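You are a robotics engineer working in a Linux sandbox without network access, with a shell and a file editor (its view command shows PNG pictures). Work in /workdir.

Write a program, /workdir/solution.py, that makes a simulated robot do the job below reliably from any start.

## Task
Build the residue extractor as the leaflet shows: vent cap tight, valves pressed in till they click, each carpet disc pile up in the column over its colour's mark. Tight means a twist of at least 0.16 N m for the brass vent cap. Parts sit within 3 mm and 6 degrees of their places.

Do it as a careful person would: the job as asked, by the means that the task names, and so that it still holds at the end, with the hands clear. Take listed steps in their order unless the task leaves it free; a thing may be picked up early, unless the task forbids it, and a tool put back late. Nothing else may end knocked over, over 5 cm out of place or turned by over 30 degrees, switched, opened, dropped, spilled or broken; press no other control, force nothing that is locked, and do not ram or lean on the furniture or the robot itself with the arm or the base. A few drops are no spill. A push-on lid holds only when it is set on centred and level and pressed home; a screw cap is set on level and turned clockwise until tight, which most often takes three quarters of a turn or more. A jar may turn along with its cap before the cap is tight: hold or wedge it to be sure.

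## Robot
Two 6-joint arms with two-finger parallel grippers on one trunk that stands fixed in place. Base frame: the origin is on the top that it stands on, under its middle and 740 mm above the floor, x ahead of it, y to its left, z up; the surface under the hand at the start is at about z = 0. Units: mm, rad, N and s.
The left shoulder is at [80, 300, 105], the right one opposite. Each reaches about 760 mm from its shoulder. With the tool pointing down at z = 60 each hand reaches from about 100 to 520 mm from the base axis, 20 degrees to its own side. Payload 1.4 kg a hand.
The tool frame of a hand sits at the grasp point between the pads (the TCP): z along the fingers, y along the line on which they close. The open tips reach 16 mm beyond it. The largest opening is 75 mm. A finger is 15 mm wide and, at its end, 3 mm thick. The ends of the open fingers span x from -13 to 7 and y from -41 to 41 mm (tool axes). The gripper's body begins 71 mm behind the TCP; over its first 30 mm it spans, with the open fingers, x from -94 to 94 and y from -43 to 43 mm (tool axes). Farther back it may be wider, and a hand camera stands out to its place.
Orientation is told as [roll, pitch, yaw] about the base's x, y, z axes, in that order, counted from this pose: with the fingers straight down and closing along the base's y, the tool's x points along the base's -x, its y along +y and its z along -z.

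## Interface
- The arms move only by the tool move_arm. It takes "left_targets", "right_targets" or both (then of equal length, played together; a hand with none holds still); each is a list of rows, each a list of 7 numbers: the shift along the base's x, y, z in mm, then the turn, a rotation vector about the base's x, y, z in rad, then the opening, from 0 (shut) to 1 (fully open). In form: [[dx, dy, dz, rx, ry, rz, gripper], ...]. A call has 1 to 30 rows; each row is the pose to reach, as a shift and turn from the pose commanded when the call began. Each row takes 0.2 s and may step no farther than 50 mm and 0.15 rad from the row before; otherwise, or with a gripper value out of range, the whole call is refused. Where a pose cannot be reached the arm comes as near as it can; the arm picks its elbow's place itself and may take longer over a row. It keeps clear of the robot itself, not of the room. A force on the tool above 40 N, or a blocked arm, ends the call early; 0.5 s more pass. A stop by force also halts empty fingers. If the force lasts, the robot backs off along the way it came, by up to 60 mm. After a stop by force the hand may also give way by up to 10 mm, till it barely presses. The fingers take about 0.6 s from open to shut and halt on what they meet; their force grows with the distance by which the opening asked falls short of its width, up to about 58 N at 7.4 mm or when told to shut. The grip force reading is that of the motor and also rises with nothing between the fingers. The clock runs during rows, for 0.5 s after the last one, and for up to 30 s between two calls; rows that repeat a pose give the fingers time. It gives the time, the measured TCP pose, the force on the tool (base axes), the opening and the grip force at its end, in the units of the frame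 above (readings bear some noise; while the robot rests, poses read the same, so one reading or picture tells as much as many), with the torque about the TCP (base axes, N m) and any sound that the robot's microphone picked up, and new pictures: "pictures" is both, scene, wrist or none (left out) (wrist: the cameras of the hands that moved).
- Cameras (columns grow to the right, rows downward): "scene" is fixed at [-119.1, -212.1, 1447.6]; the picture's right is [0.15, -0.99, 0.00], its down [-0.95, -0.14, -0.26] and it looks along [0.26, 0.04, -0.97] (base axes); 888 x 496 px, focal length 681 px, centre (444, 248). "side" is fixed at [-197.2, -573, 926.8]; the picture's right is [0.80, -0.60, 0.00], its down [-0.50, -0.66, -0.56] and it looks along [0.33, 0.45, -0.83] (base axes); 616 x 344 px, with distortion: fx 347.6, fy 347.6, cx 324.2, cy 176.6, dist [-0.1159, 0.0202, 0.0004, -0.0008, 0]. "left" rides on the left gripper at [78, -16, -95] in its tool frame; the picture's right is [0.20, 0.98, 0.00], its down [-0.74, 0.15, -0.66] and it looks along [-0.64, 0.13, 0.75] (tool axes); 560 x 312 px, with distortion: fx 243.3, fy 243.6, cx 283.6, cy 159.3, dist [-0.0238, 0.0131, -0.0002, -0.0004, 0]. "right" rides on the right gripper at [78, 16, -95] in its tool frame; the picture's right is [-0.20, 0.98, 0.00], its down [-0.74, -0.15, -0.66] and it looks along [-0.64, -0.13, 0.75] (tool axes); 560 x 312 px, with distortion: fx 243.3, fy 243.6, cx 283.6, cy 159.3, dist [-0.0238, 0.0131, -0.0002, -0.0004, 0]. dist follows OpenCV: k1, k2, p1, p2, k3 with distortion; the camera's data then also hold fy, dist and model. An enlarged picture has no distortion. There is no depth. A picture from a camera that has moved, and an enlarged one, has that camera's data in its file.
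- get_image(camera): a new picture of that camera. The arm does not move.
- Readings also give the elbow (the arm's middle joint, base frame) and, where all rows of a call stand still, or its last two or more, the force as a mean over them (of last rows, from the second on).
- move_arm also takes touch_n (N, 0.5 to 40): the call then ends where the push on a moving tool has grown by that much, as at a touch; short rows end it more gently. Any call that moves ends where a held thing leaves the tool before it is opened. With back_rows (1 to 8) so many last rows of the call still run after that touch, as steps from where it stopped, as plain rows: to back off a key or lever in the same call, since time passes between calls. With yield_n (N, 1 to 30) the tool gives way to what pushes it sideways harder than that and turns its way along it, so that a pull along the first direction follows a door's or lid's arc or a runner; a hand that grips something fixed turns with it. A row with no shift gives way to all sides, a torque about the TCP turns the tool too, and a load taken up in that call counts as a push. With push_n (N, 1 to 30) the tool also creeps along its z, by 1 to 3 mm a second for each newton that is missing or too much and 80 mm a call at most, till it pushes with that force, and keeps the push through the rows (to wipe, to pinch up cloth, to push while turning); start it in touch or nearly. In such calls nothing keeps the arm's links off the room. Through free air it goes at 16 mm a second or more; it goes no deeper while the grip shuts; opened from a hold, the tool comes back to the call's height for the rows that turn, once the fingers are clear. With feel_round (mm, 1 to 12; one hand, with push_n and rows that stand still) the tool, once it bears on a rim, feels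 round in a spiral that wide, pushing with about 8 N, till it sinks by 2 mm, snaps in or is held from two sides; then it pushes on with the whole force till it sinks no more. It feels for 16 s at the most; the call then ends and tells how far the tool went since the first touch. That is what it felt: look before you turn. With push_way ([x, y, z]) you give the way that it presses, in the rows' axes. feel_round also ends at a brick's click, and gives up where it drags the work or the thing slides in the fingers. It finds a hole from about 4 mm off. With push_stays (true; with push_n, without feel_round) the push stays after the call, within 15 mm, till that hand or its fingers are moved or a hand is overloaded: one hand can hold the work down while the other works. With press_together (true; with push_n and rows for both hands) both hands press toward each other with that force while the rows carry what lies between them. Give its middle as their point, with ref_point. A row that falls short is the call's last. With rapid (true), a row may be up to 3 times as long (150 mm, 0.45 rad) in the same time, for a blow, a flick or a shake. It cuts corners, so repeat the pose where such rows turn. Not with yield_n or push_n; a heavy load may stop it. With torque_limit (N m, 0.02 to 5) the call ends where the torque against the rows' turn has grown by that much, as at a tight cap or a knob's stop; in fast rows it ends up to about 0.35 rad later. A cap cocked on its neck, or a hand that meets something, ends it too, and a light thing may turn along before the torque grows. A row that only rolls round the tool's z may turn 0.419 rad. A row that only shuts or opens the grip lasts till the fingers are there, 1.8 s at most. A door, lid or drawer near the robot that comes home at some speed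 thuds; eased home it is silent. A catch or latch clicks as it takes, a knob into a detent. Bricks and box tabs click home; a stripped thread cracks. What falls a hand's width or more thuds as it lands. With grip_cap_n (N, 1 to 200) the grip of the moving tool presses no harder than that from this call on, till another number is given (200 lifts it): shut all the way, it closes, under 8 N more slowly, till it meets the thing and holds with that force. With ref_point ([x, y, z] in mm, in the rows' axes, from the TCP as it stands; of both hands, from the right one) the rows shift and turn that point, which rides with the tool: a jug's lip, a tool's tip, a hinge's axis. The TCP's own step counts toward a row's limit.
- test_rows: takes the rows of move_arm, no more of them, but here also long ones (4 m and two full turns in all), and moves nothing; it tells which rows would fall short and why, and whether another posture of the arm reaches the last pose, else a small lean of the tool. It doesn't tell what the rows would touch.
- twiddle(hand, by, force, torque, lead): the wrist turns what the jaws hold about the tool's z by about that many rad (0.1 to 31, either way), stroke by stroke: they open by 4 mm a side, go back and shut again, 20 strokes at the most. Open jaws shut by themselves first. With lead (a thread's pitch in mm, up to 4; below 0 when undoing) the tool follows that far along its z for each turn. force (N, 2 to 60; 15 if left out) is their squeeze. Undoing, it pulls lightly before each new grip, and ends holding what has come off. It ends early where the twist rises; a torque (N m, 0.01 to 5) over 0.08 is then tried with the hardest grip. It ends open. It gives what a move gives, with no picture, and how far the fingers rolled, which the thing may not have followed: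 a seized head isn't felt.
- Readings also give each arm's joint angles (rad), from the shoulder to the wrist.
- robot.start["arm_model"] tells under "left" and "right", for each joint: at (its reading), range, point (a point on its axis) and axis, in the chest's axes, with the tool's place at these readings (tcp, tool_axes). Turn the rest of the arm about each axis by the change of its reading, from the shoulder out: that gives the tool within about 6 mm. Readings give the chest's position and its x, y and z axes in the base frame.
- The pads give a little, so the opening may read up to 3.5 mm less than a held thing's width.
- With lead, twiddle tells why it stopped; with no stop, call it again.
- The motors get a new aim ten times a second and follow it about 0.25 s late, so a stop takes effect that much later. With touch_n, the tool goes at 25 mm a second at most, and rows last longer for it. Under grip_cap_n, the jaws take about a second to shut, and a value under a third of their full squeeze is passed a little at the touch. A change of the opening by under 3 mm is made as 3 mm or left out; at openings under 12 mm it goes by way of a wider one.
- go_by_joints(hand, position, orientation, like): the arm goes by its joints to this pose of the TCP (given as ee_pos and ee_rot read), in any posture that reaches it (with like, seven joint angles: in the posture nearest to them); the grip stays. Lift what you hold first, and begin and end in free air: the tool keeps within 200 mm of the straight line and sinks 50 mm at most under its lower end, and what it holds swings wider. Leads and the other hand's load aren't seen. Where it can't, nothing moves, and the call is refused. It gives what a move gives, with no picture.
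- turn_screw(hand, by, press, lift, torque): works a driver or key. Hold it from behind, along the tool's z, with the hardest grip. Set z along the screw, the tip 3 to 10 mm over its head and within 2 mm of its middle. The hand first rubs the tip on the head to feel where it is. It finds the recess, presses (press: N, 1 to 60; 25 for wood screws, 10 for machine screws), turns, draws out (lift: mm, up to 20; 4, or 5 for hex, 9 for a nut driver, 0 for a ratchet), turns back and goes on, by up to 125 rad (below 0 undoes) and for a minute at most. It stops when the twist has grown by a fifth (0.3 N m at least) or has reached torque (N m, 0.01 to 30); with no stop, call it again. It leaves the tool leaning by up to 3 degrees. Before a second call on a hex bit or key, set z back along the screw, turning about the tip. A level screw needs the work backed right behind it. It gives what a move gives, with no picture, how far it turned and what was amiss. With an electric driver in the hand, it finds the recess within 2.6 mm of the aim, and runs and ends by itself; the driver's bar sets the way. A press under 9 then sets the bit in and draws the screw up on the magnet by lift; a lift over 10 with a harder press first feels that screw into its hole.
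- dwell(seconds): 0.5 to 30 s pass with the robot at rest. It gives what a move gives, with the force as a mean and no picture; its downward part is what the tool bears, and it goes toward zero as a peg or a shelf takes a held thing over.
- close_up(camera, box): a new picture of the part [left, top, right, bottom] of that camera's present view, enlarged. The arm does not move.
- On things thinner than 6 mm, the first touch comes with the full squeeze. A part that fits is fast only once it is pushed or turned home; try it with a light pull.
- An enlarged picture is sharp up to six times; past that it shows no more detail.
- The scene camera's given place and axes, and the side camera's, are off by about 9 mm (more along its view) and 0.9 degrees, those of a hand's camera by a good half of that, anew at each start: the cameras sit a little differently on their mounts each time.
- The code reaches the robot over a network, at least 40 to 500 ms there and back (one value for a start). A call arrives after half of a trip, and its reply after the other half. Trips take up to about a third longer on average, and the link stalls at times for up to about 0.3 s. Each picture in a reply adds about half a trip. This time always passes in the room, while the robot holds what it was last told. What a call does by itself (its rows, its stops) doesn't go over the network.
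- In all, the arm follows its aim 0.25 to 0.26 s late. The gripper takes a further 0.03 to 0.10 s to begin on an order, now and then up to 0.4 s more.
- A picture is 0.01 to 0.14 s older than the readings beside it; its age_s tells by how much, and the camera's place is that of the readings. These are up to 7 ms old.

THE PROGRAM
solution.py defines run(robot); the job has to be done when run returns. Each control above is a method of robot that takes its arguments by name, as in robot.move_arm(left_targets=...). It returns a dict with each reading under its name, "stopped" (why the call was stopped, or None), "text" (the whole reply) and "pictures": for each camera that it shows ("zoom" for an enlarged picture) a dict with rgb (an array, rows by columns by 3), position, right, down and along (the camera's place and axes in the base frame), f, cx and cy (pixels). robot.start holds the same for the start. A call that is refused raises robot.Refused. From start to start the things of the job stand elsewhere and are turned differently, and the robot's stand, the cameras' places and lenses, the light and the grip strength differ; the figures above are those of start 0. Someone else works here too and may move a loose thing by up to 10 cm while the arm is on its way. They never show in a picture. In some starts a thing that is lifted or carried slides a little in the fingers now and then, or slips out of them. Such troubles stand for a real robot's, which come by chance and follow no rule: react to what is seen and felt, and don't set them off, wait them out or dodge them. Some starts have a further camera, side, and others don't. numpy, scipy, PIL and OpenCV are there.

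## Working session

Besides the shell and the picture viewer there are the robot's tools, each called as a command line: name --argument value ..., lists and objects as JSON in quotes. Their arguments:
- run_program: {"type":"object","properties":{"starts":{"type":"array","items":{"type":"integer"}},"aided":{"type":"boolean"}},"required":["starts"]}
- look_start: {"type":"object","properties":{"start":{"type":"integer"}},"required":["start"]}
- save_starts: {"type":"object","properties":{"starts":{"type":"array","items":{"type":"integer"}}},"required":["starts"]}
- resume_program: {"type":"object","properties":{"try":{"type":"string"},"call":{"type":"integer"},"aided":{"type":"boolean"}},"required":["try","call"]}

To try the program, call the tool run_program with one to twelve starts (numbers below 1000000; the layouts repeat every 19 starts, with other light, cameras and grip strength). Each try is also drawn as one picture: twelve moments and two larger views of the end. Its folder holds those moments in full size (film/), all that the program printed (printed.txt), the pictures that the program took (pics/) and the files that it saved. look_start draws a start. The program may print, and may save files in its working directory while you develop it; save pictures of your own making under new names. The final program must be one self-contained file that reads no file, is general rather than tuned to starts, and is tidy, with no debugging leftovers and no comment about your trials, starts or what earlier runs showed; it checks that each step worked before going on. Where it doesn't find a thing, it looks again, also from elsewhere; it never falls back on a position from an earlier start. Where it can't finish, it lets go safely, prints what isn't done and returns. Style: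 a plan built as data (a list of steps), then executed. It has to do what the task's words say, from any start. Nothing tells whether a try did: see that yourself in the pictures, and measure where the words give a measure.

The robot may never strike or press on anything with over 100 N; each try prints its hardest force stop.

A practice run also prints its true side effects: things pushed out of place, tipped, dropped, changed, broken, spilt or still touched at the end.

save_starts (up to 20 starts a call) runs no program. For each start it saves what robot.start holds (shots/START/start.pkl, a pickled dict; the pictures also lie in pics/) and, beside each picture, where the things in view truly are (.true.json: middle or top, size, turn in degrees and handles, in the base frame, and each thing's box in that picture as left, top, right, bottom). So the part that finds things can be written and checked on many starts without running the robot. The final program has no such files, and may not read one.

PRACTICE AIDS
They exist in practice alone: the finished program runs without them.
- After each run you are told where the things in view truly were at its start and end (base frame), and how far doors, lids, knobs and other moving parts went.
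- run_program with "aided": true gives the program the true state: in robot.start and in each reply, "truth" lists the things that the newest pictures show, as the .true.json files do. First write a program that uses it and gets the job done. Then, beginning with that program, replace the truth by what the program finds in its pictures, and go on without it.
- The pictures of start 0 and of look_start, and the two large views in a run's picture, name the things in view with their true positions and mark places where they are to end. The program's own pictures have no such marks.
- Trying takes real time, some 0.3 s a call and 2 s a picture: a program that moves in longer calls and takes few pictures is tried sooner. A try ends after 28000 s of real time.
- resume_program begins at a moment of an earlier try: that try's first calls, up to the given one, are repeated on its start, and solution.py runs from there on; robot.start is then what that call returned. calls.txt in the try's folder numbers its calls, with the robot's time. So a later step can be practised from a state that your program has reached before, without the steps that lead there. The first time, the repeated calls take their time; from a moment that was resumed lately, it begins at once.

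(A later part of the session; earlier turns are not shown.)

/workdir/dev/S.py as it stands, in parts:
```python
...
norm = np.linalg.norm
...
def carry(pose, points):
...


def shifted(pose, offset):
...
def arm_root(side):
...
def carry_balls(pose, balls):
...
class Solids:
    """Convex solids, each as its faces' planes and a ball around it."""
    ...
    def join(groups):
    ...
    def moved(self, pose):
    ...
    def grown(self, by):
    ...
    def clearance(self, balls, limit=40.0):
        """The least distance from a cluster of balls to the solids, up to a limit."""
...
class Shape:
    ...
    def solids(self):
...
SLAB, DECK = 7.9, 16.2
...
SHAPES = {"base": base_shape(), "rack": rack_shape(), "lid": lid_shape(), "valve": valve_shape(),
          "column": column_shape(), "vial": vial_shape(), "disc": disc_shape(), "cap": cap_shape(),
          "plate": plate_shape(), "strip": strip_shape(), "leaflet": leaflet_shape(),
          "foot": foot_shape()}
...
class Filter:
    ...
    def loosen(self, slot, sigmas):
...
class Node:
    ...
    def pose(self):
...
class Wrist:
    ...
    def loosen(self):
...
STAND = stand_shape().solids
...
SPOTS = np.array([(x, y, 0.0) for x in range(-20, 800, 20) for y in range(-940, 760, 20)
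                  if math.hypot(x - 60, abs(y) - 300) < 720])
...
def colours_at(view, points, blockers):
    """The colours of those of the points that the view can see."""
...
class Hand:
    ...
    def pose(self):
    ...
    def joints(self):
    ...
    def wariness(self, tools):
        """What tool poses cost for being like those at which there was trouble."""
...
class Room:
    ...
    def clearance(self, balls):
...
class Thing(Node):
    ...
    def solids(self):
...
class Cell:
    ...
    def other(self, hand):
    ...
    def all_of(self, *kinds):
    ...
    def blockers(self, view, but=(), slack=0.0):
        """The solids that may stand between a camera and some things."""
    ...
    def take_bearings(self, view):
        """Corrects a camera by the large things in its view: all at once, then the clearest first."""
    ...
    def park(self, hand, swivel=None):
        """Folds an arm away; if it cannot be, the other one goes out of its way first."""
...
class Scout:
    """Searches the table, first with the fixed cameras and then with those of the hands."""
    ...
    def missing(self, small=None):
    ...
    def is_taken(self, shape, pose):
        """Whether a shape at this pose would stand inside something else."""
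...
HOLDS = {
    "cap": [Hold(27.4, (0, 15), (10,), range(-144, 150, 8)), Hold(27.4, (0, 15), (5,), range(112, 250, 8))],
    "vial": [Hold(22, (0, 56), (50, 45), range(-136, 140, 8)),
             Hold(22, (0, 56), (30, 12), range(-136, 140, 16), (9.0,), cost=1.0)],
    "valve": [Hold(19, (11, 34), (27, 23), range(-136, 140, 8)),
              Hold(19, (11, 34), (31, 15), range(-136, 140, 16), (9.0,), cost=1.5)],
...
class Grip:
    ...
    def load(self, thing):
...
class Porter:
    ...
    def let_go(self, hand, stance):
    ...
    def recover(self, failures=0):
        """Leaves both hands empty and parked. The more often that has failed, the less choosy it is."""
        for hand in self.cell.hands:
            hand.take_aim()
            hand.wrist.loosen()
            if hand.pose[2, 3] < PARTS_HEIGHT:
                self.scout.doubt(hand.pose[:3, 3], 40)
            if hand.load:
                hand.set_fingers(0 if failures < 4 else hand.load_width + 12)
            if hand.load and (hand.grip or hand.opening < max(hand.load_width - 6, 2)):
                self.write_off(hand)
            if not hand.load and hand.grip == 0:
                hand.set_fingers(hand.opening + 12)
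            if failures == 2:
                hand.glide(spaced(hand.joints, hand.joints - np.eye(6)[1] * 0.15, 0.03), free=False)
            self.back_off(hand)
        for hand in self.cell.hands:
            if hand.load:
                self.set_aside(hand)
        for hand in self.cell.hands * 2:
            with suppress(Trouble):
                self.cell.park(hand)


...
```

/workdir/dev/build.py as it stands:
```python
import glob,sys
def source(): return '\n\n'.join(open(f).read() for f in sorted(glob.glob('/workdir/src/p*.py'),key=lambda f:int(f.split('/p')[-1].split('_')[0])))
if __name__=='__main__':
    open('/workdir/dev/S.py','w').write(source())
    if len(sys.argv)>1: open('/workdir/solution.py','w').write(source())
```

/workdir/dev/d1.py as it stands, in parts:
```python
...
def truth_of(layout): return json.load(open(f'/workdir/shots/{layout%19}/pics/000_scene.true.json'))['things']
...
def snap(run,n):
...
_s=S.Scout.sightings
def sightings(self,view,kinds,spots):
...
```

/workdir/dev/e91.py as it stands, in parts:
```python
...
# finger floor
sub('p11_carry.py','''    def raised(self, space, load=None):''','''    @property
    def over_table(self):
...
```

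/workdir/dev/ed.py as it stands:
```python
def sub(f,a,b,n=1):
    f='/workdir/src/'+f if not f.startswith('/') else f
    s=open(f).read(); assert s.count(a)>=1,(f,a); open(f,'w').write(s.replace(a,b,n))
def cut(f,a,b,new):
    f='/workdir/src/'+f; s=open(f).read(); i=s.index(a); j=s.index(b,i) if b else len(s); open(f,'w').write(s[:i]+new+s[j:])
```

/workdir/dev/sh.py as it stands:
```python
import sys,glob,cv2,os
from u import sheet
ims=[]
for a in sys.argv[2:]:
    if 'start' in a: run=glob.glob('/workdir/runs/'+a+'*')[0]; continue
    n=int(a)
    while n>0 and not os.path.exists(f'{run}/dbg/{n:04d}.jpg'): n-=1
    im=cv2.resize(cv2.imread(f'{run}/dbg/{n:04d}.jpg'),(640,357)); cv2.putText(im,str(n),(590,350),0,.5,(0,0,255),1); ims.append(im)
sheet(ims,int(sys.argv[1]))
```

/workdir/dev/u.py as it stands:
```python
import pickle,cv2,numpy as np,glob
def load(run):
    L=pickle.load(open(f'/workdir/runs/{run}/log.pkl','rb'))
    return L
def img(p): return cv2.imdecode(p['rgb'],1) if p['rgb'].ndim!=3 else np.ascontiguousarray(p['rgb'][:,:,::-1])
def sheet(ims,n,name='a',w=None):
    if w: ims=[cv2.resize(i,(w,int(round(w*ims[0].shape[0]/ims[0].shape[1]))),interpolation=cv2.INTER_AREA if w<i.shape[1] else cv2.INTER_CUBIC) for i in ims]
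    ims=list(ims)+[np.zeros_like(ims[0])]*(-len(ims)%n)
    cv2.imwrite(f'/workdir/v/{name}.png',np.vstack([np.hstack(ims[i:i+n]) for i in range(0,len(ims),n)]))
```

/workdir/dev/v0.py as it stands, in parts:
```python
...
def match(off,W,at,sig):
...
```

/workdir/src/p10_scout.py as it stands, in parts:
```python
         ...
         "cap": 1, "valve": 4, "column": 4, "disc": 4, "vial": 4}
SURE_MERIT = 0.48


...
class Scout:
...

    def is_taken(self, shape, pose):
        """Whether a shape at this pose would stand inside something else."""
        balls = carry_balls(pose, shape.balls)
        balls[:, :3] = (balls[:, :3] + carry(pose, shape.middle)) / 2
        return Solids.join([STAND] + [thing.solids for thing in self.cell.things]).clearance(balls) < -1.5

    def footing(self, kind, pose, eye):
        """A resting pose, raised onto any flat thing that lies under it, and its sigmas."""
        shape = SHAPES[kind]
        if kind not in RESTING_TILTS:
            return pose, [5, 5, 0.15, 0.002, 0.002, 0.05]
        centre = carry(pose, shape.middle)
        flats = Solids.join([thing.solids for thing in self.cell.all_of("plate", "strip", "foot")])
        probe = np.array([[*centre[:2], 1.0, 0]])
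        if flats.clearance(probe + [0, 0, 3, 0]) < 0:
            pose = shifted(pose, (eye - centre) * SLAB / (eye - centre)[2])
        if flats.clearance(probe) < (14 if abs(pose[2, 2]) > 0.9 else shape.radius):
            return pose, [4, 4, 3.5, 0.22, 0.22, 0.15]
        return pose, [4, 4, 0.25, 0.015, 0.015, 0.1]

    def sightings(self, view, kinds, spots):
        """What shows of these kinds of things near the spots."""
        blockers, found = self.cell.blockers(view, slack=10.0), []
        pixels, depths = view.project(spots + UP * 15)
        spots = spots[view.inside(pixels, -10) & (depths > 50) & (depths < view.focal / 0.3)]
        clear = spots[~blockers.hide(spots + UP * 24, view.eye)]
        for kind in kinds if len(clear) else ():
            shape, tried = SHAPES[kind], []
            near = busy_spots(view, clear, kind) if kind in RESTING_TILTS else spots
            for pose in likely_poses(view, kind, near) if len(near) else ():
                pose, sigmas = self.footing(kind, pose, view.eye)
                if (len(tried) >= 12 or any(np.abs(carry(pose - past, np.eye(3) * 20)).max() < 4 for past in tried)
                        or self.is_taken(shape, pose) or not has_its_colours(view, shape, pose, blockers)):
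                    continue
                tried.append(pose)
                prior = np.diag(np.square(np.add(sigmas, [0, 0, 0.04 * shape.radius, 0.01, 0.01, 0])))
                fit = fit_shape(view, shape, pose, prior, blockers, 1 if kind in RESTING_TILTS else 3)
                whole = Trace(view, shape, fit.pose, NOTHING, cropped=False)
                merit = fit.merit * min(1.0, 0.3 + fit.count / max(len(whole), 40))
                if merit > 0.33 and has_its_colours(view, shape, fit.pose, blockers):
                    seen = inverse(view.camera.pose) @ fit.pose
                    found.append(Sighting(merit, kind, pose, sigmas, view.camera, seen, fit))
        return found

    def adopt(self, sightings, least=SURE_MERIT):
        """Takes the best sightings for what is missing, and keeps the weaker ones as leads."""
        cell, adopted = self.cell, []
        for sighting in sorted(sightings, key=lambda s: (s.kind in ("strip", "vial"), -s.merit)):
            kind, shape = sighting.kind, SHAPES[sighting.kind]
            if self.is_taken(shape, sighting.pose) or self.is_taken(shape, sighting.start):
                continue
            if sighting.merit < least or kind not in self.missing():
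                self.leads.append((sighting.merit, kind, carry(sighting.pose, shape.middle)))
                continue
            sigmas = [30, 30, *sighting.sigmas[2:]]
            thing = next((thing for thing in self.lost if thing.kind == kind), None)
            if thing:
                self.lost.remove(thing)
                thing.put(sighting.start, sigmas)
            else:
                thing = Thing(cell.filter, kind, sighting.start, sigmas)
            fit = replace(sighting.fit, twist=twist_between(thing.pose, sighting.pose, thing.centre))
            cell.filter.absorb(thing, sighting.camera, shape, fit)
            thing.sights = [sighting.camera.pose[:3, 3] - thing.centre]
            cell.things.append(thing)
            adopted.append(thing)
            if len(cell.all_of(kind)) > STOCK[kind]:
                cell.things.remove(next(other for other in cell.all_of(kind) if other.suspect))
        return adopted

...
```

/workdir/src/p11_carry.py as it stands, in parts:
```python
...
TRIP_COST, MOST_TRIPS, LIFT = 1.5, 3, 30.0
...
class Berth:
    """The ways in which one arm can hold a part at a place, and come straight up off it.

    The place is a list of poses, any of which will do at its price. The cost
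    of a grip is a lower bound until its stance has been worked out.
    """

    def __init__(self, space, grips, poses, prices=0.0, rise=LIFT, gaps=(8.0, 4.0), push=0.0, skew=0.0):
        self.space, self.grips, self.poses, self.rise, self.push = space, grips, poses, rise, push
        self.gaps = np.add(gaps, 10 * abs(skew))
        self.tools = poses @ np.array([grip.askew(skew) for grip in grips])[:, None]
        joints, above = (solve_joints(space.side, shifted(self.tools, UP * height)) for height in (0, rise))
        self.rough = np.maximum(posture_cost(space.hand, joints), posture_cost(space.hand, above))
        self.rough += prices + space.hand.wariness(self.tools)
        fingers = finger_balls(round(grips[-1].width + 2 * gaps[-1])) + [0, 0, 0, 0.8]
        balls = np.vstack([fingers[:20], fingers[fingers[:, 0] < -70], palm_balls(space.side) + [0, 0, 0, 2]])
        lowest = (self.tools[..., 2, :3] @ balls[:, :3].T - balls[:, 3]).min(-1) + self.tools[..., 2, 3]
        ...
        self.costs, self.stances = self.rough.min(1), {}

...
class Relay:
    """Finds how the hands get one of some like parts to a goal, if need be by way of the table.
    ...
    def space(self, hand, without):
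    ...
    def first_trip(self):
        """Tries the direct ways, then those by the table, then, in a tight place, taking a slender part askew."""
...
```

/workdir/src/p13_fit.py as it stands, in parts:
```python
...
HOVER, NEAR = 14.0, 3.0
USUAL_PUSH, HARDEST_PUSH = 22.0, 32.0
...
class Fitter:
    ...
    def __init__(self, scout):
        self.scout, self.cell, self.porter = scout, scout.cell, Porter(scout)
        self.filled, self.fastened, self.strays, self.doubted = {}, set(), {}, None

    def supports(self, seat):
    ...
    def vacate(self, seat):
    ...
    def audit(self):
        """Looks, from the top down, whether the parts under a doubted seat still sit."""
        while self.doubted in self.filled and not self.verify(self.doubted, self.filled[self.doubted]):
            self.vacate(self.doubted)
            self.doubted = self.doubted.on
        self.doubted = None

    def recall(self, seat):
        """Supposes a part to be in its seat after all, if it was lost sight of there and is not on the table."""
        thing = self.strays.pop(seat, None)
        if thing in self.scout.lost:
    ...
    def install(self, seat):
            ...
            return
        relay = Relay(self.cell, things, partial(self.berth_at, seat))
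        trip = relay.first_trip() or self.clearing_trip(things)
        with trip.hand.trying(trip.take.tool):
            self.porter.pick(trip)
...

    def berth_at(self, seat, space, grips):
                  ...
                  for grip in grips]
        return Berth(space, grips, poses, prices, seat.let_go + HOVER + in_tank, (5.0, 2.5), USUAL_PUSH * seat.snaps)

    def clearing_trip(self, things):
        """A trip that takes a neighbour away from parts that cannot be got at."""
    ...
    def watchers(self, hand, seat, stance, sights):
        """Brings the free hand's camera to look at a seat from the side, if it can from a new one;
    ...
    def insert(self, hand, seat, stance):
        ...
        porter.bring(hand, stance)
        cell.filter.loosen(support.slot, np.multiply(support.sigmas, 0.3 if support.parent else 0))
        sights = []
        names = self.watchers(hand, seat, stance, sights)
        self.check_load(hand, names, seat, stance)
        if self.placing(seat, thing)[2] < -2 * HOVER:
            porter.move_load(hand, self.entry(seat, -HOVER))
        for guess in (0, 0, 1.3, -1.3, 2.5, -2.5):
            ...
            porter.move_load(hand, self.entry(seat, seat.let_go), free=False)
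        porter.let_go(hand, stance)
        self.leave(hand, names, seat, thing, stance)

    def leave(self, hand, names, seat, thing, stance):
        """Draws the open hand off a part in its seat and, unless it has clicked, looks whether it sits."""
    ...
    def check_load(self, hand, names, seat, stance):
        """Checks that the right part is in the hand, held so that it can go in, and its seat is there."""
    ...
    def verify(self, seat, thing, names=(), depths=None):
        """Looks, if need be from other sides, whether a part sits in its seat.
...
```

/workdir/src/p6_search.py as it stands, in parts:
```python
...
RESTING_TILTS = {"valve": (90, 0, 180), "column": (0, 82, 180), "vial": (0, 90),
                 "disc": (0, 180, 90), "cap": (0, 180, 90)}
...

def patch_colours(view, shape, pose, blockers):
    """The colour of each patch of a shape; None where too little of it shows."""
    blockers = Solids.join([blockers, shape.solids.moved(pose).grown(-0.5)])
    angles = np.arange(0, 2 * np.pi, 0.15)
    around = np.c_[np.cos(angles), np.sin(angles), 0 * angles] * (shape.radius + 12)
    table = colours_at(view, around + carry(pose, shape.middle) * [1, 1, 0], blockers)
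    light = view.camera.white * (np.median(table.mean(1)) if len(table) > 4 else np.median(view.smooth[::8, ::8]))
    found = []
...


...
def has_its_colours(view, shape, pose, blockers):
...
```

```bash
cd /workdir/dev; cat > t143.py <<'E'
from d1 import *
import glob,re
# elbow angles at insertion in all runs
for run in sorted(glob.glob('/workdir/runs/03[02]_*')):
    L=pickle.load(open(run+'/log.pkl','rb')); s=int(run.split('start')[1]); out=[]
    for l in open(run+'/out.txt'):
        m=re.match(r'\[(\d+) \d+s\]\s+enter (\w+) .*-> (\w+)',l)
        if m:
            n=int(m[1])
            while m[2]+'_joint angles' not in L[n-1][2]: n-=1
            out.append(f"{m[2][0]}{L[n-1][2][m[2]+'_joint angles'][3]:.1f}{'' if m[3]=='True' else '!'}")
    print('L',s%19,' '.join(out))
E
python t143.py; sed -n 60,120p d1.py
```

```text
L 0 r2.3 r1.7 r1.7 r1.9 r2.0 r2.0 r1.7 l2.2 l2.0 l1.5 l1.2 r1.6 l1.0 l1.1 r1.9 r1.4 r1.8 r1.6 r1.6
L 3 l0.7 r1.7 r1.7 r1.9 r2.0 r1.8 l2.5 l2.3 l1.6 r2.4 r1.6 l0.9 l0.9 r1.9
L 4 r2.1 r2.0 r2.1 r2.1 r2.1 r2.0 r2.5 r2.4 r2.2 r2.5 r1.9 r1.9 r2.2 r2.5 r1.7 r1.7 r1.8 r1.7
L 7 r2.1 l1.4 r1.5 l1.5 r1.8 r1.8 l1.9 l2.4 l1.7 l1.6 l1.8 l1.6 l1.4 l1.4 l1.2 r1.2 r1.1 r1.2 r1.4
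L 10 r2.3 r1.9 r2.0 r2.0 r2.1 r2.1 r1.9 l2.1 l0.7 r2.4 r2.2 l1.1 r1.9 r1.8 r1.8 l1.5 r1.7 r1.7 r1.7
L 12 l0.7! l0.7! l0.4 r1.6 l1.5 r1.7 r1.9 r1.9 r1.6 l2.5 r2.5 l2.2 r2.4 r1.4 r1.5 l1.1 r2.4 r1.1 r1.4 r1.4 l1.1
L 13 l0.7 r1.7 r1.6 l1.5 r1.8 r2.1 r1.6 l2.5 l2.5 l1.8 r2.4 l1.4 l1.2 l1.0 l1.1 r1.5 r1.3 r1.5 r1.6
L 14 r2.1 r2.1 r2.1 r2.1 r2.0 r2.3 r1.9 r2.4 r2.3 r2.2 r1.9 r1.9 r1.8 r1.7 r1.8 r1.7
L 15 r1.9 r1.7 r1.6 r1.8 r1.9 r2.0 r1.8 l2.4 l2.1 l1.3 r2.4 r1.6 l1.2 r1.7 r2.3 r1.5 r1.5 r1.6 r1.6
L 16 r2.1 r1.9 r2.0 r2.0 r2.1 r2.3 r1.9 l1.8 l1.5 r2.4 r2.2 r1.8 r1.7 r1.9 r1.8 r1.8 r1.7 r1.7
L 17 r1.3 r1.6 r1.8 r1.7 r1.6 r1.6 r2.0 l1.5 r2.5 r2.5 r1.6 r1.4 r1.3 r1.7 r1.3 r1.2
L 18 r2.0 r1.7 r1.7 l1.2 r2.0 r2.1 r1.7 l2.5 l1.4 l1.5 l1.3 r1.6 l1.2 l1.0 l1.9! l1.9! l1.9! l1.8! l1.8! l1.8! r2.2 r1.4 r1.5 r1.6 r1.6
L 1 l0.8! l0.8 r1.7 l1.5 r1.7 r1.9 l1.1 r1.6 l1.7 l1.5 r2.4 r1.4 r1.6 l1.0 r1.3 r1.4 r1.8
L 2 r1.8 r2.0 r2.2 r2.1 r2.0 r2.1 r2.0 l1.5 r2.3 r2.2 r2.1! r2.2 r1.9 r1.9 r2.0 r1.8 r1.7 r1.7 r1.7 r1.7
L 3 l0.6! l0.5! r1.7 r1.7 r1.9 r2.0 r2.0 r1.8 r2.0 r2.4 l1.3 r2.4 r1.6 r1.6 l0.9 r1.9 l1.4 r1.6 r1.6 r1.7
L 4 r2.1 r2.0 r2.2 r2.1 r2.1 r2.1 r2.0 r2.3 r2.4 r2.3 r2.4 r2.0 r1.8 r2.1 r2.5 r1.7
L 5 r2.0 l1.4! l1.4! l1.4! l1.4 l1.7 l1.7 r1.7 r1.8 r1.5 l2.4 l2.4 l1.5 l1.8 l1.6 l1.6 l1.4! l1.5 r2.3 l1.4 r1.2 r1.4 r1.6
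L 6 l0.6 r1.7 r1.7 r1.7 r1.8 r1.9 r1.7 r2.5 l1.4 l2.3 l2.1 l1.6 r1.5 r1.6 l1.0 r1.0 r1.3 r1.5 r1.6
L 8 r2.0 r1.7 l1.6 r1.9 r1.9 r2.1 r1.7 l2.5 r2.4 r2.4 l1.9 l1.3 r1.6 l1.1! l1.1 r1.9 r1.4 r1.8 r1.6 r1.8
L 10 r2.3 r1.9 r2.0 r2.0 r2.1 r2.2 r1.9 l2.1 l1.0 r2.4 r2.2 l1.0 r1.9 r1.9 r1.9 l1.4 r1.7 r2.0 r1.7
L 11 r2.1 r2.1 r2.2 r2.1 r2.1 r2.6 r2.0 r2.4 r2.3 r2.2 r2.3 r2.0 r1.9 r1.9 r1.7 r1.8
L 14 r2.1 r2.0 r2.3 r2.0 r2.1 r2.1 r1.9 l1.5 r2.4 r2.2 r2.3 r1.9 r2.0 r2.0 r1.7 r1.7 r1.7 r1.7 r1.7
L 16 r2.1! r2.0 r1.9 r2.0 r2.0 r2.0 r2.4 r1.9 l1.8 l1.5 r2.4 r2.7 l1.1 r1.9 r1.9 r1.8 r1.8! r1.8! r1.9! r1.9! r1.8! r1.8! l2.2 r1.7 r1.7 r1.7
L 17 r1.2 r1.6 r1.8 r1.7 r1.6 r1.6 r2.0 l1.8 r2.8 r2.7 r2.1 r1.6 r1.4 r1.4 r2.0 r1.8 r1.3 r1.2
    d=rundir(run); c,name,k=pickle.load(open(f'{d}/snap/{n:04d}.pkl','rb')); f=sorted((f for f in glob.glob(f'{d}/pics/*.png') if '/000_' not in f),key=lambda f:int(f.split('/')[-1].split('_')[0]))[k-1]
    p=json.load(open(f[:-3]+'json')); p['rgb']=cv2.imread(f)[:,:,::-1]; v=View(p,c.lenses[name].camera); v.name=name; return c,v
def overlay(view,shape,pose,blockers,text,good):
    if not TAP or not hasattr(view,'n'): return
    if not hasattr(view,'dbg'): view.dbg=None; view.lab=0
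    view.dbg=draw(view,[(shape,pose,(0,0,255) if good else (255,0,0),blockers)],728/view.size[0],view.dbg); view.lab+=1
    label(view.dbg,f'{view.n} {text}',16*view.lab); cv2.imwrite(f'dbg/{view.n:04d}.jpg',view.dbg)
_fit=S.Cell.fit; _obs=S.Cell.observe; FITS=[]; STAT=[]
def fit(self,view,thing,*a,**k):
    f=_fit(self,view,thing,*a,**k); FITS.append(f); return f
def observe(self,view,thing,*a,**k):
    FITS.clear(); bl=self.blockers(view,[thing]); cam=view.camera.pose; r=_obs(self,view,thing,*a,**k); n=FITS[0]; w=FITS[-1]; f=w if r and r==w.merit and r!=n.merit else n
    STAT.append((thing.kind,r,f is not n,n.surprise,view.focal,getattr(view,'name','')))
    if f.count:
        overlay(view,thing.shape,view.camera.pose@inverse(cam)@f.pose,bl,f'{thing.kind} {f.merit:.2f} s{f.surprise:.0f}',r>0)
        say('      fit' if r else '      NOFIT',getattr(view,'name',''),thing.kind,f'm {n.merit:.2f}/{w.merit:.2f}{" WIDE" if f is not n else ""} n {f.count} sur {f.surprise:.0f} {1/f.grain:.1f}px',(f.twist*[1,1,1,57.3,57.3,57.3]).round(1))
    return r
S.Cell.fit=fit; S.Cell.observe=observe
def traced(cls,*names,indent='  ',result=False):
    for name in names:
        def wrap(fn,name=name):
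            @functools.wraps(fn)
            def g(self,*a,**k):
                if not result: say(indent+name,*a,*k.values())
                r=fn(self,*a,**k)
                if result: say(indent+name,*a,'->',r)
                return r
            return g
        setattr(cls,name,wrap(getattr(cls,name)))
_s=S.Scout.sightings
def sightings(self,view,kinds,spots):
    f=_s(self,view,kinds,spots)
    for x in sorted(f,key=lambda x:-x.merit)[:8]: overlay(view,SHAPES[x.kind],x.pose,NOTHING,f'{x.kind}? {x.merit:.2f}',x.merit>.48)
    if f: say('    sightings',*[f'{x.kind}{x.merit:.2f}@{carry(x.pose,SHAPES[x.kind].middle)[:2].round().astype(int).tolist()}'.replace(' ','') for x in sorted(f,key=lambda x:-x.merit)[:6]])
    return f
S.Scout.sightings=sightings
traced(S.Scout,'sweep','confirm','examine','inspect','visit'); traced(S.Cell,'face',result=True)
def compare(c,layout):
    for tt in truth_of(layout):
        k,p=truthpose(tt); t=min(c.all_of(k),key=lambda t:norm(t.centre-tt['centre']),default=None)
        if t is None: say('  MISSING',tt['name'],tt['centre']); continue
        e=t.centre-tt['centre']; a=np.degrees(angle_between(t.pose[:3,2],p[:3,2]))
        say('  BAD' if norm(e)>6 or a>8 else '  ok ',tt['name'],tt['centre'],tt['tilt'],'err',e.round(1),a,'conf',t.confirmed,tint_of(t.pile) if t.pile is not None else '')
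def start_number(): return int(os.getcwd().split('start')[-1].split('_')[0])

_ab=S.Filter.absorb
def absorb(self,node,camera,shape,fit,slack=1.):
    if slack>1: say('      group',len(shape.members),f'm {fit.merit:.2f} n {fit.count} sur {fit.surprise:.0f}',(fit.twist*[1,1,1,57.3,57.3,57.3]).round(1))
    return _ab(self,node,camera,shape,fit,slack)
S.Filter.absorb=absorb
traced(S.Scout,'forget')
S.Thing.visits=0
```

```bash
cd /workdir/dev; cat > e92.py <<'E'
from ed import sub, cut
sub('p11_carry.py','''    The place is a list of poses, any of which will do at its price. The cost
    of a grip is a lower bound until its stance has been worked out.
    """

    def __init__(self, space, grips, poses, prices=0.0, rise=LIFT, gaps=(8.0, 4.0), push=0.0, skew=0.0):''','''    The place is a list of poses, any of which will do at its price. The cost
    of a grip is a lower bound until its stance has been worked out. Fine work wants a bent elbow.
    """

    def __init__(self, space, grips, poses, prices=0.0, rise=LIFT, gaps=(8.0, 4.0), push=0.0, skew=0.0, fine=False):''')
sub('p11_carry.py','''        self.rough += prices + space.hand.wariness(self.tools)
''','''        self.rough += prices + space.hand.wariness(self.tools) + 12 * fine * np.fmax(0, 1.05 - joints[..., 2])
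''')
sub('p13_fit.py','''        return Berth(space, grips, poses, prices, seat.let_go + HOVER + in_tank, (5.0, 2.5), USUAL_PUSH * seat.snaps)''','''        return Berth(space, grips, poses, prices, seat.let_go + HOVER + in_tank, (5.0, 2.5),
                     push=USUAL_PUSH * seat.snaps, fine=True)''')
sub('p13_fit.py','''        self.filled, self.fastened, self.strays, self.doubted = {}, set(), {}, None
''','''        self.filled, self.fastened, self.strays = {}, set(), {}
        self.entering, self.doubted = None, None
''')
sub('p13_fit.py','''        """Looks, from the top down, whether the parts under a doubted seat still sit."""
        while self.doubted in self.filled and not self.verify(self.doubted, self.filled[self.doubted]):
            self.vacate(self.doubted)
            self.doubted = self.doubted.on
        self.doubted = None
''','''        """Looks, from the top down, whether the parts under a doubted seat still sit.
        A part that has left the fingers on its way into a seat is looked for there first."""
        while self.doubted in self.filled and not self.verify(self.doubted, self.filled[self.doubted]):
            self.vacate(self.doubted)
            self.doubted = self.doubted.on
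        if self.entering and self.entering.on in (None, *self.filled):
            self.recall(self.entering)
        self.entering, self.doubted = None, None
''')
sub('p13_fit.py','''        cell.filter.loosen(support.slot, np.multiply(support.sigmas, 0.3 if support.parent else 0))
        sights = []
        names = self.watchers(hand, seat, stance, sights)
        self.check_load(hand, names, seat, stance)
''','''        cell.filter.loosen(support.slot, np.multiply(support.sigmas, 0.3 if support.parent else 0))
        sights = []
        names = self.watchers(hand, seat, stance, sights)
        self.check_load(hand, names, seat, stance)
        self.entering, self.strays[seat] = seat, thing
''')
sub('p13_fit.py','''        porter.let_go(hand, stance)
        self.leave(hand, names, seat, thing, stance)''','''        porter.let_go(hand, stance)
        self.entering = None
        self.leave(hand, names, seat, thing, stance)''')
sub('p13_fit.py','''        relay = Relay(self.cell, things, partial(self.berth_at, seat))
        trip = relay.first_trip() or self.clearing_trip(things)
''','''        for hand in self.cell.hands:
            if any(norm((thing.centre - arm_root(hand.side))[:2]) < 150 for thing in things):
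                self.cell.park(self.cell.other(hand))
        trip = Relay(self.cell, things, partial(self.berth_at, seat)).first_trip() or self.clearing_trip(things)
''')
E
python e92.py; python build.py; grep -n "sightings" ../runs/032_start302/out.txt | cut -c1-220 | head -40; cat > t144.py <<'E'
from d1 import *
import sys
run=sys.argv[1]
for n in map(int,sys.argv[2:]):
    c,v=snap(run,n); sc=Scout(c); bl=c.blockers(v,slack=10.)
    kinds=sc.missing(small=True)
    for s in sorted(_s(sc,v,kinds,SPOTS) if False else sc.sightings(v,kinds,SPOTS),key=lambda s:-s.merit)[:8]:
        sh=SHAPES[s.kind]; a=np.arange(0,6.28,.15); ring=np.c_[np.cos(a),np.sin(a),0*a]*(sh.radius+12)+carry(s.pose,sh.middle)*[1,1,0]
        col=colours_at(v,ring,bl)/v.camera.white; t=col/col.mean(1,keepdims=True)
        print(n,v.name,s.kind,round(s.merit,2),carry(s.pose,sh.middle).round(),s.pose[:3,2].round(2),'ring',len(col),np.median(t,0),np.percentile(norm(t-1,axis=1),[25,50,75]),'taken',sc.is_taken(sh,s.pose),sc.is_taken(sh,s.start))
E
python t144.py 032_start302 12 18 19 173 1446 2>&1 | grep -v sightings
```

```text
4:[2 2s]     sightings leaflet0.75@[670,-26] leaflet0.74@[670,-26] strip0.61@[666,-416] rack0.51@[457,-62] plate0.48@[230,-20] strip0.46@[438,-303]
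12:[2 2s]     sightings lid0.67@[639,-202] base0.59@[439,-257] base0.58@[442,-258]
22:[8 32s]     sightings column0.71@[376,150] column0.70@[285,201] vial0.35@[378,160]
23:[10 32s]     sightings column0.71@[283,101] column0.64@[191,44] valve0.62@[269,-99] valve0.59@[140,56] valve0.56@[402,74] valve0.46@[395,65]
24:[11 32s]     sightings cap0.57@[523,-113] cap0.53@[503,-134] vial0.37@[284,112]
25:[12 32s]     sightings vial0.54@[604,-264] disc0.52@[736,-335] disc0.36@[708,-348]
26:[13 32s]     sightings cap0.67@[271,-257] disc0.63@[466,-397] vial0.50@[345,-378] vial0.40@[344,-381]
27:[14 32s]     sightings disc0.70@[494,-474] disc0.65@[643,-541] vial0.57@[497,-561] cap0.39@[493,-475] cap0.35@[494,-475]
28:[15 32s]     sightings disc0.57@[643,-541] vial0.57@[761,-436] disc0.56@[643,-541]
29:[18 32s]     sightings disc0.52@[364,-713] disc0.49@[-24,-425] disc0.43@[-18,-419] cap0.42@[7,-401] disc0.39@[1,-402] disc0.37@[-10,-444]
30:[19 32s]     sightings vial0.55@[497,-561] disc0.54@[403,-752] disc0.51@[364,-713] vial0.42@[495,-562] disc0.35@[405,-754]
156:[116 241s]     sightings disc0.42@[338,-691]
158:[118 241s]     sightings disc0.43@[332,-684] disc0.42@[502,-843] disc0.41@[497,-838] disc0.38@[487,-830] disc0.37@[344,-696] disc0.35@[490,-834]
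190:[156 304s]     sightings disc0.33@[296,-679]
206:[173 337s]     sightings disc0.36@[728,-334]
234:[202 385s]     sightings column0.79@[188,41] column0.77@[188,42]
275:[223 416s]     sightings valve0.58@[40,-126]
648:[557 964s]     sightings vial0.42@[753,-436] vial0.38@[750,-435] vial0.36@[765,-441] vial0.35@[788,-448] vial0.34@[770,-442]
650:[559 964s]     sightings vial0.47@[753,-436] vial0.47@[753,-436] vial0.37@[766,-441] vial0.36@[786,-448]
666:[573 976s]     sightings vial0.54@[753,-438] vial0.36@[591,-476]
667:[574 976s]     sightings vial0.34@[80,-395]
693:[610 1045s]     sightings vial0.45@[753,-438] vial0.37@[752,-436]
707:[640 1089s]     sightings vial0.52@[358,-63] vial0.44@[361,-61]
1226:[1242 1908s]     sightings disc0.53@[700,-487] disc0.51@[699,-487] disc0.38@[696,-487]
1422:[1418 2173s]     sightings disc0.40@[699,-350]
1423:[1423 2173s]     sightings disc0.49@[356,-712] disc0.41@[-24,-418] disc0.36@[-7,-440] disc0.36@[-12,-433] disc0.34@[12,-465] disc0.34@[344,-695]
1424:[1424 2173s]     sightings disc0.51@[356,-712] disc0.50@[394,-752] disc0.33@[396,-753]
1445:[1446 2214s]     sightings disc0.47@[721,-337]
1453:[1452 2225s]     sightings disc0.35@[50,-408] disc0.34@[9,-399] disc0.34@[34,-404]
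1480:[1476 2268s]     sightings disc0.42@[185,-586]
1481:[1477 2268s]     sightings disc0.43@[272,-647] disc0.42@[263,-642] disc0.41@[282,-653] disc0.40@[274,-648]
1486:[1481 2274s]     sightings disc0.48@[271,-630] disc0.40@[259,-620] disc0.38@[304,-667] disc0.36@[266,-629] disc0.35@[295,-660]
1497:[1493 2298s]     sightings disc0.41@[307,-663] disc0.37@[167,-549] disc0.35@[173,-554] disc0.34@[312,-666]
1513:[1503 2309s]     sightings disc0.40@[699,-351]
1514:[1508 2309s]     sightings disc0.49@[355,-713] disc0.41@[-25,-417] disc0.37@[3,-453] disc0.36@[-6,-442] disc0.35@[-14,-431] disc0.34@[12,-466]
1515:[1509 2309s]     sightings disc0.52@[355,-712] disc0.49@[394,-752] disc0.33@[354,-718]
1539:[1536 2352s]     sightings disc0.38@[67,-658] disc0.36@[53,-667] disc0.35@[46,-677]
1547:[1542 2361s]     sightings disc0.37@[721,-338]
1553:[1550 2372s]     sightings disc0.39@[42,-485] disc0.39@[200,-604] disc0.38@[200,-614] disc0.38@[41,-484] disc0.37@[193,-610]
1561:[1557 2380s]     sightings disc0.47@[141,-504] disc0.47@[111,-483] disc0.44@[132,-498] disc0.43@[157,-517] disc0.42@[125,-494] disc0.38@[105,-490]
12 scene cap 0.58 [ 523. -113.   14.] [-0.72  0.69  0.08] ring 23 [1. 1. 1.] [0.   0.01 0.01] taken False False
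12 scene valve 0.55 [402.  74.  10.] [-0.61 -0.79 -0.01] ring 42 [1. 1. 1.] [0.   0.01 0.01] taken False False
12 scene vial 0.54 [ 603. -264.   28.] [-0. -0.  1.] ring 35 [1.   1.   1.01] [0.01 0.01 0.01] taken False False
12 scene cap 0.53 [ 503. -134.   14.] [-0.72  0.69  0.08] ring 27 [1. 1. 1.] [0.01 0.01 0.01] taken False False
12 scene valve 0.53 [402.  74.   9.] [-0.61 -0.8  -0.01] ring 42 [1. 1. 1.] [0.   0.01 0.01] taken False False
12 scene disc 0.52 [ 736. -335.    6.] [0.03 0.02 1.  ] ring 28 [0.99 1.   1.01] [0.01 0.02 0.02] taken True False
12 scene valve 0.46 [395.  65.  10.] [0.6  0.8  0.01] ring 42 [1. 1. 1.] [0.   0.01 0.01] taken False False
12 scene cap 0.38 [ 510. -126.   14.] [-0.72  0.69  0.08] ring 24 [1. 1. 1.] [0.   0.01 0.01] taken False False
18 scene disc 0.77 [ 494. -474.    6.] [-0. -0.  1.] ring 24 [0.99 1.   1.01] [0.01 0.01 0.02] taken False False
18 scene disc 0.52 [ 364. -713.    7.] [ 0.  0. -1.] ring 40 [1.15 0.99 0.86] [0.02 0.21 0.22] taken False False
18 scene disc 0.45 [ 199. -513.   11.] [ 0.35 -0.94  0.01] ring 19 [0.99 0.99 1.01] [0.02 0.02 0.02] taken False False
18 scene disc 0.43 [ -18. -419.   11.] [0.79 0.61 0.01] ring 42 [1.1  0.99 0.92] [0.04 0.13 0.24] taken False False
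18 scene cap 0.41 [ 490. -473.    8.] [ 0. -0.  1.] ring 24 [0.99 1.   1.01] [0.01 0.01 0.02] taken False False
18 scene column 0.4 [ 480. -483.   33.] [-0.   -0.01  1.  ] ring 20 [0.99 0.99 1.02] [0.02 0.02 0.02] taken False False
18 scene cap 0.4 [ 493. -475.    8.] [-0.01 -0.   -1.  ] ring 24 [0.99 1.   1.01] [0.01 0.01 0.02] taken False False
18 scene disc 0.38 [   9. -454.   11.] [0.8  0.6  0.01] ring 32 [1.18 0.99 0.83] [0.2  0.25 0.26] taken False False
19 scene disc 0.71 [ 494. -474.    6.] [-0. -0.  1.] ring 24 [0.99 1.   1.01] [0.01 0.01 0.02] taken False False
19 scene vial 0.55 [ 497. -561.   28.] [-0.01 -0.01  1.  ] ring 42 [0.99 0.99 1.01] [0.02 0.02 0.02] taken False False
19 scene disc 0.54 [ 403. -752.    7.] [ 0.01 -0.   -1.  ] ring 38 [1.12 0.99 0.89] [0.01 0.16 0.22] taken False False
19 scene disc 0.51 [ 364. -713.    7.] [ 0.  0. -1.] ring 42 [1.15 0.99 0.87] [0.02 0.2  0.21] taken False False
19 scene cap 0.48 [ 414. -777.   14.] [-0.34 -0.94 -0.  ] ring 24 [1.12 0.99 0.89] [0.02 0.16 0.21] taken False False
19 scene vial 0.44 [ 495. -562.   28.] [-0.01 -0.    1.  ] ring 42 [0.99 0.99 1.01] [0.02 0.02 0.02] taken False False
19 scene cap 0.42 [ 491. -473.    8.] [0. 0. 1.] ring 24 [0.99 1.   1.01] [0.01 0.01 0.02] taken False False
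19 scene cap 0.36 [ 493. -475.    8.] [ 0. -0. -1.] ring 24 [0.99 1.   1.01] [0.01 0.02 0.02] taken False False
173 right disc 0.36 [ 728. -334.   19.] [-0.89  0.44 -0.09] ring 28 [1.02 0.99 0.99] [0.02 0.03 0.03] taken False False
1446 right disc 0.4 [ 722. -338.   19.] [-0.9   0.43 -0.11] ring 28 [1.02 0.99 0.98] [0.02 0.03 0.03] taken False False
```

```bash
cd /workdir/dev; python sh.py 2 032_start302 12 19 173 1446; python - <<'E'
from d1 import *
for t in truth_of(17): print(t['name'],t['centre'],t['tilt'],t['yaw'])
E
```

```text
orange vial rack [456.0, -63.0, 31.0] 0 136.0
white extractor lid [637.0, -201.0, 21.0] 0 -46.0
collecting vial [602.0, -263.0, 28.0] 0 74.0
filter column [282.0, 99.0, 34.0] 0 164.0
blue carpet disc [641.0, -540.0, 7.0] 0 -26.0
collecting vial [759.0, -435.0, 28.0] 0 157.0
filter column [375.0, 147.0, 34.0] 0 124.0
yellow carpet disc [493.0, -473.0, 7.0] 0 -119.0
collecting vial [344.0, -377.0, 28.0] 0 70.0
filter column [284.0, 199.0, 34.0] 0 -16.0
red carpet disc [465.0, -396.0, 7.0] 0 136.0
collecting vial [496.0, -559.0, 28.0] 0 -127.0
filter column [190.0, 42.0, 13.0] 87 -117.0
green carpet disc [731.0, -336.0, 15.0] 0 175.0
teal flow valve [268.0, -99.0, 10.0] 90 100.0
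teal flow valve [140.0, 55.0, 10.0] 90 126.0
```

View /workdir/v/a.png

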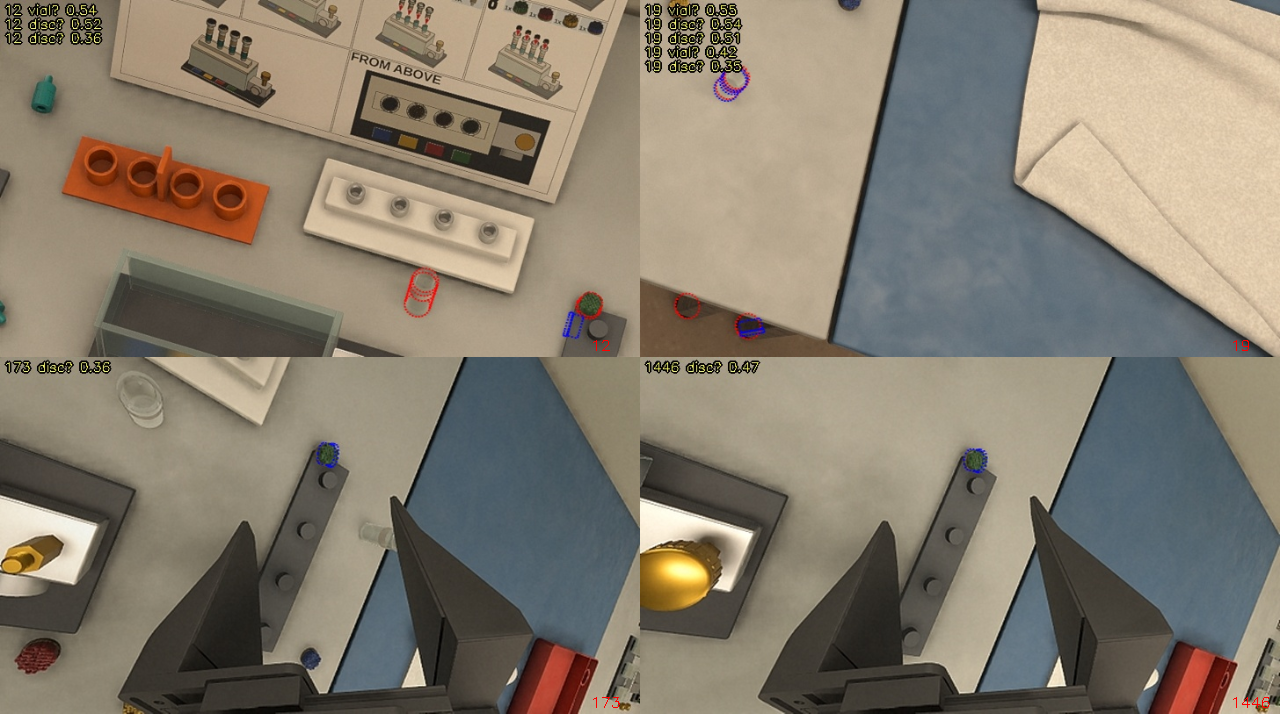

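```bash
cd /workdir/dev; cat > e93.py <<'E'
from ed import sub, cut
sub('p6_search.py','''def patch_colours(view, shape, pose, blockers):
    """The colour of each patch of a shape; None where too little of it shows."""
    blockers = Solids.join([blockers, shape.solids.moved(pose).grown(-0.5)])
    angles = np.arange(0, 2 * np.pi, 0.15)
    around = np.c_[np.cos(angles), np.sin(angles), 0 * angles] * (shape.radius + 12)
    table = colours_at(view, around + carry(pose, shape.middle) * [1, 1, 0], blockers)
''','''def surroundings(view, shape, pose, blockers):
    """The colours of the table on a ring around a shape."""
    angles = np.arange(0, 2 * np.pi, 0.15)
    ring = np.c_[np.cos(angles), np.sin(angles), 0 * angles] * (shape.radius + 12)
    return colours_at(view, ring + carry(pose, shape.middle) * [1, 1, 0], blockers)


def is_off_the_table(view, shape, pose, blockers):
    """Whether a shape is seen against the brown floor."""
    colours = surroundings(view, shape, pose, blockers) / view.camera.white
    return len(colours) > 8 and np.median((colours[:, 0] - colours[:, 2]) / colours.mean(1)) > 0.15


def patch_colours(view, shape, pose, blockers):
    """The colour of each patch of a shape; None where too little of it shows."""
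    blockers = Solids.join([blockers, shape.solids.moved(pose).grown(-0.5)])
    table = surroundings(view, shape, pose, blockers)
''')
sub('p10_scout.py','''    def is_taken(self, shape, pose):
        """Whether a shape at this pose would stand inside something else."""
        balls = carry_balls(pose, shape.balls)
        balls[:, :3] = (balls[:, :3] + carry(pose, shape.middle)) / 2
        return Solids.join([STAND] + [thing.solids for thing in self.cell.things]).clearance(balls) < -1.5
''','''    def is_taken(self, shape, pose, but=()):
        """Whether a shape at this pose would stand inside something else, but for some kinds of things."""
        balls = carry_balls(pose, shape.balls)
        balls[:, :3] = (balls[:, :3] + carry(pose, shape.middle)) / 2
        others = [thing.solids for thing in self.cell.things if thing.kind not in but]
        return Solids.join([STAND] + others).clearance(balls) < -1.5
''')
cut('p10_scout.py','    def footing(self, kind, pose, eye):','    def sightings(','''    def footing(self, kind, pose, eye):
        """A resting pose, raised onto any flat thing that lies under it, and its sigmas.
        A large part that was lost may have come down on a small one."""
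        shape = SHAPES[kind]
        if kind not in RESTING_TILTS:
            fallen = kind in HOLDS and any(thing.kind == kind for thing in self.lost)
            return pose, [5, 5, 4, 0.08, 0.08, 0.05] if fallen else [5, 5, 0.15, 0.002, 0.002, 0.05]
        centre = carry(pose, shape.middle)
        flats = Solids.join([thing.solids for thing in self.cell.all_of(*FLATS)])
        rise = (eye - centre) * SLAB / (eye - centre)[2]
        if flats.clearance(np.array([[*(centre + rise)[:2], SLAB - 4, 0]])) < 1.5:
            pose = shifted(pose, rise)
        if flats.clearance(np.array([[*centre[:2], 1.0, 0]])) < (14 if abs(pose[2, 2]) > 0.9 else shape.radius):
            return pose, [4, 4, 3.5, 0.22, 0.22, 0.15]
        return pose, [4, 4, 0.25, 0.015, 0.015, 0.1]

''')
sub('p10_scout.py','''SURE_MERIT = 0.48
''','''FLATS = ("plate", "strip", "foot")
SURE_MERIT = 0.48
''')
sub('p10_scout.py','''                        or self.is_taken(shape, pose) or not has_its_colours(view, shape, pose, blockers)):
''','''                        or self.is_taken(shape, pose) or not has_its_colours(view, shape, pose, blockers)
                        or kind in RESTING_TILTS and is_off_the_table(view, shape, pose, blockers)):
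''')
sub('p10_scout.py','''            if self.is_taken(shape, sighting.pose) or self.is_taken(shape, sighting.start):''','''            if self.is_taken(shape, sighting.pose, FLATS) or self.is_taken(shape, sighting.start):''')
E
python e93.py; python build.py; python t144.py 032_start302 12 18 19 173 1446 1542 1557 1481 2>&1 | grep -v sightings | grep disc; grep -n "sightings" ../runs/032_start296/out.txt | grep lid | cut -c1-200 | head; cat > t145.py <<'E'
from d1 import *
import sys
run=sys.argv[1]
for n in map(int,sys.argv[2:]):
    c,v=snap(run,n); sc=Scout(c); sc.lost=[SimpleNamespace(kind='lid')]
    c.take_bearings(v)
    for s in sorted(sc.sightings(v,['lid'],SPOTS),key=lambda s:-s.merit)[:3]: print(n,v.name,s.merit,s.pose[:3,3],s.pose[:3,2],sc.is_taken(SHAPES['lid'],s.pose,FLATS),sc.is_taken(SHAPES['lid'],s.start))
E
python t145.py 032_start296 544 596 | grep -v "fit\|FIT\|sight"
```

```text
12 scene disc 0.62 [ 734. -336.   14.] [-0.21 -0.14  0.97] ring 27 [0.99 1.   1.01] [0.01 0.02 0.02] taken False False
12 scene disc 0.45 [ 730. -338.   17.] [-0.83 -0.52  0.22] ring 27 [0.99 1.   1.01] [0.01 0.02 0.02] taken False False
18 scene disc 0.77 [ 494. -474.    6.] [-0. -0.  1.] ring 24 [0.99 1.   1.01] [0.01 0.01 0.02] taken False False
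18 scene disc 0.45 [ 199. -513.   11.] [ 0.35 -0.94  0.01] ring 19 [0.99 0.99 1.01] [0.02 0.02 0.02] taken False False
19 scene disc 0.71 [ 494. -474.    6.] [-0. -0.  1.] ring 24 [0.99 1.   1.01] [0.01 0.01 0.02] taken False False
173 right disc 0.6 [ 732. -335.   13.] [-0.07  0.06  1.  ] ring 27 [1.02 0.99 0.98] [0.03 0.03 0.03] taken False False
1446 right disc 0.61 [ 725. -339.   13.] [ 0.01 -0.    1.  ] ring 27 [1.02 0.99 0.99] [0.02 0.03 0.03] taken False False
1446 right disc 0.4 [ 722. -338.   19.] [-0.9   0.43 -0.11] ring 28 [1.02 0.99 0.98] [0.02 0.03 0.03] taken False False
1542 right disc 0.64 [ 724. -339.   13.] [-0.04  0.03  1.  ] ring 28 [1.02 0.99 0.98] [0.02 0.03 0.03] taken False False
1542 right disc 0.38 [ 721. -338.   18.] [-0.9   0.44 -0.07] ring 28 [1.02 0.99 0.98] [0.02 0.03 0.03] taken False False
1481 right disc 0.35 [ 251. -618.   10.] [ 0.51  0.86 -0.01] ring 27 [1.06 0.99 0.94] [0.04 0.09 0.25] taken False False
4:[2 2s]     sightings leaflet0.74@[595,-414] lid0.72@[442,-475] strip0.59@[296,-630] plate0.59@[284,-30] plate0.58@[284,-30] base0.55@[276,-340]
672:[544 1013s]     sightings lid0.37@[388,-452]
767:[596 1130s]     sightings lid0.35@[391,-452]
839:[627 1193s]     sightings lid0.37@[387,-452]
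848:[631 1200s]     sightings lid0.34@[386,-452]
937:[689 1345s]     sightings lid0.42@[392,-455] lid0.34@[384,-494]
1011:[726 1417s]     sightings lid0.37@[386,-452]
1020:[730 1424s]     sightings lid0.34@[386,-452]
1175:[831 1661s]     sightings lid0.37@[385,-453] lid0.36@[385,-453]
1318:[933 1899s]     sightings lid0.36@[385,-453]
544 right 0.5481510691069067 [ 382.31 -451.05    5.75] [ 0.23 -0.03  0.97] False False
544 right 0.3506322597363392 [ 389.86 -411.9     1.96] [ 0.22 -0.04  0.98] False False
596 right 0.7285413561015707 [ 382.74 -448.      3.94] [ 0.23 -0.05  0.97] False False
```

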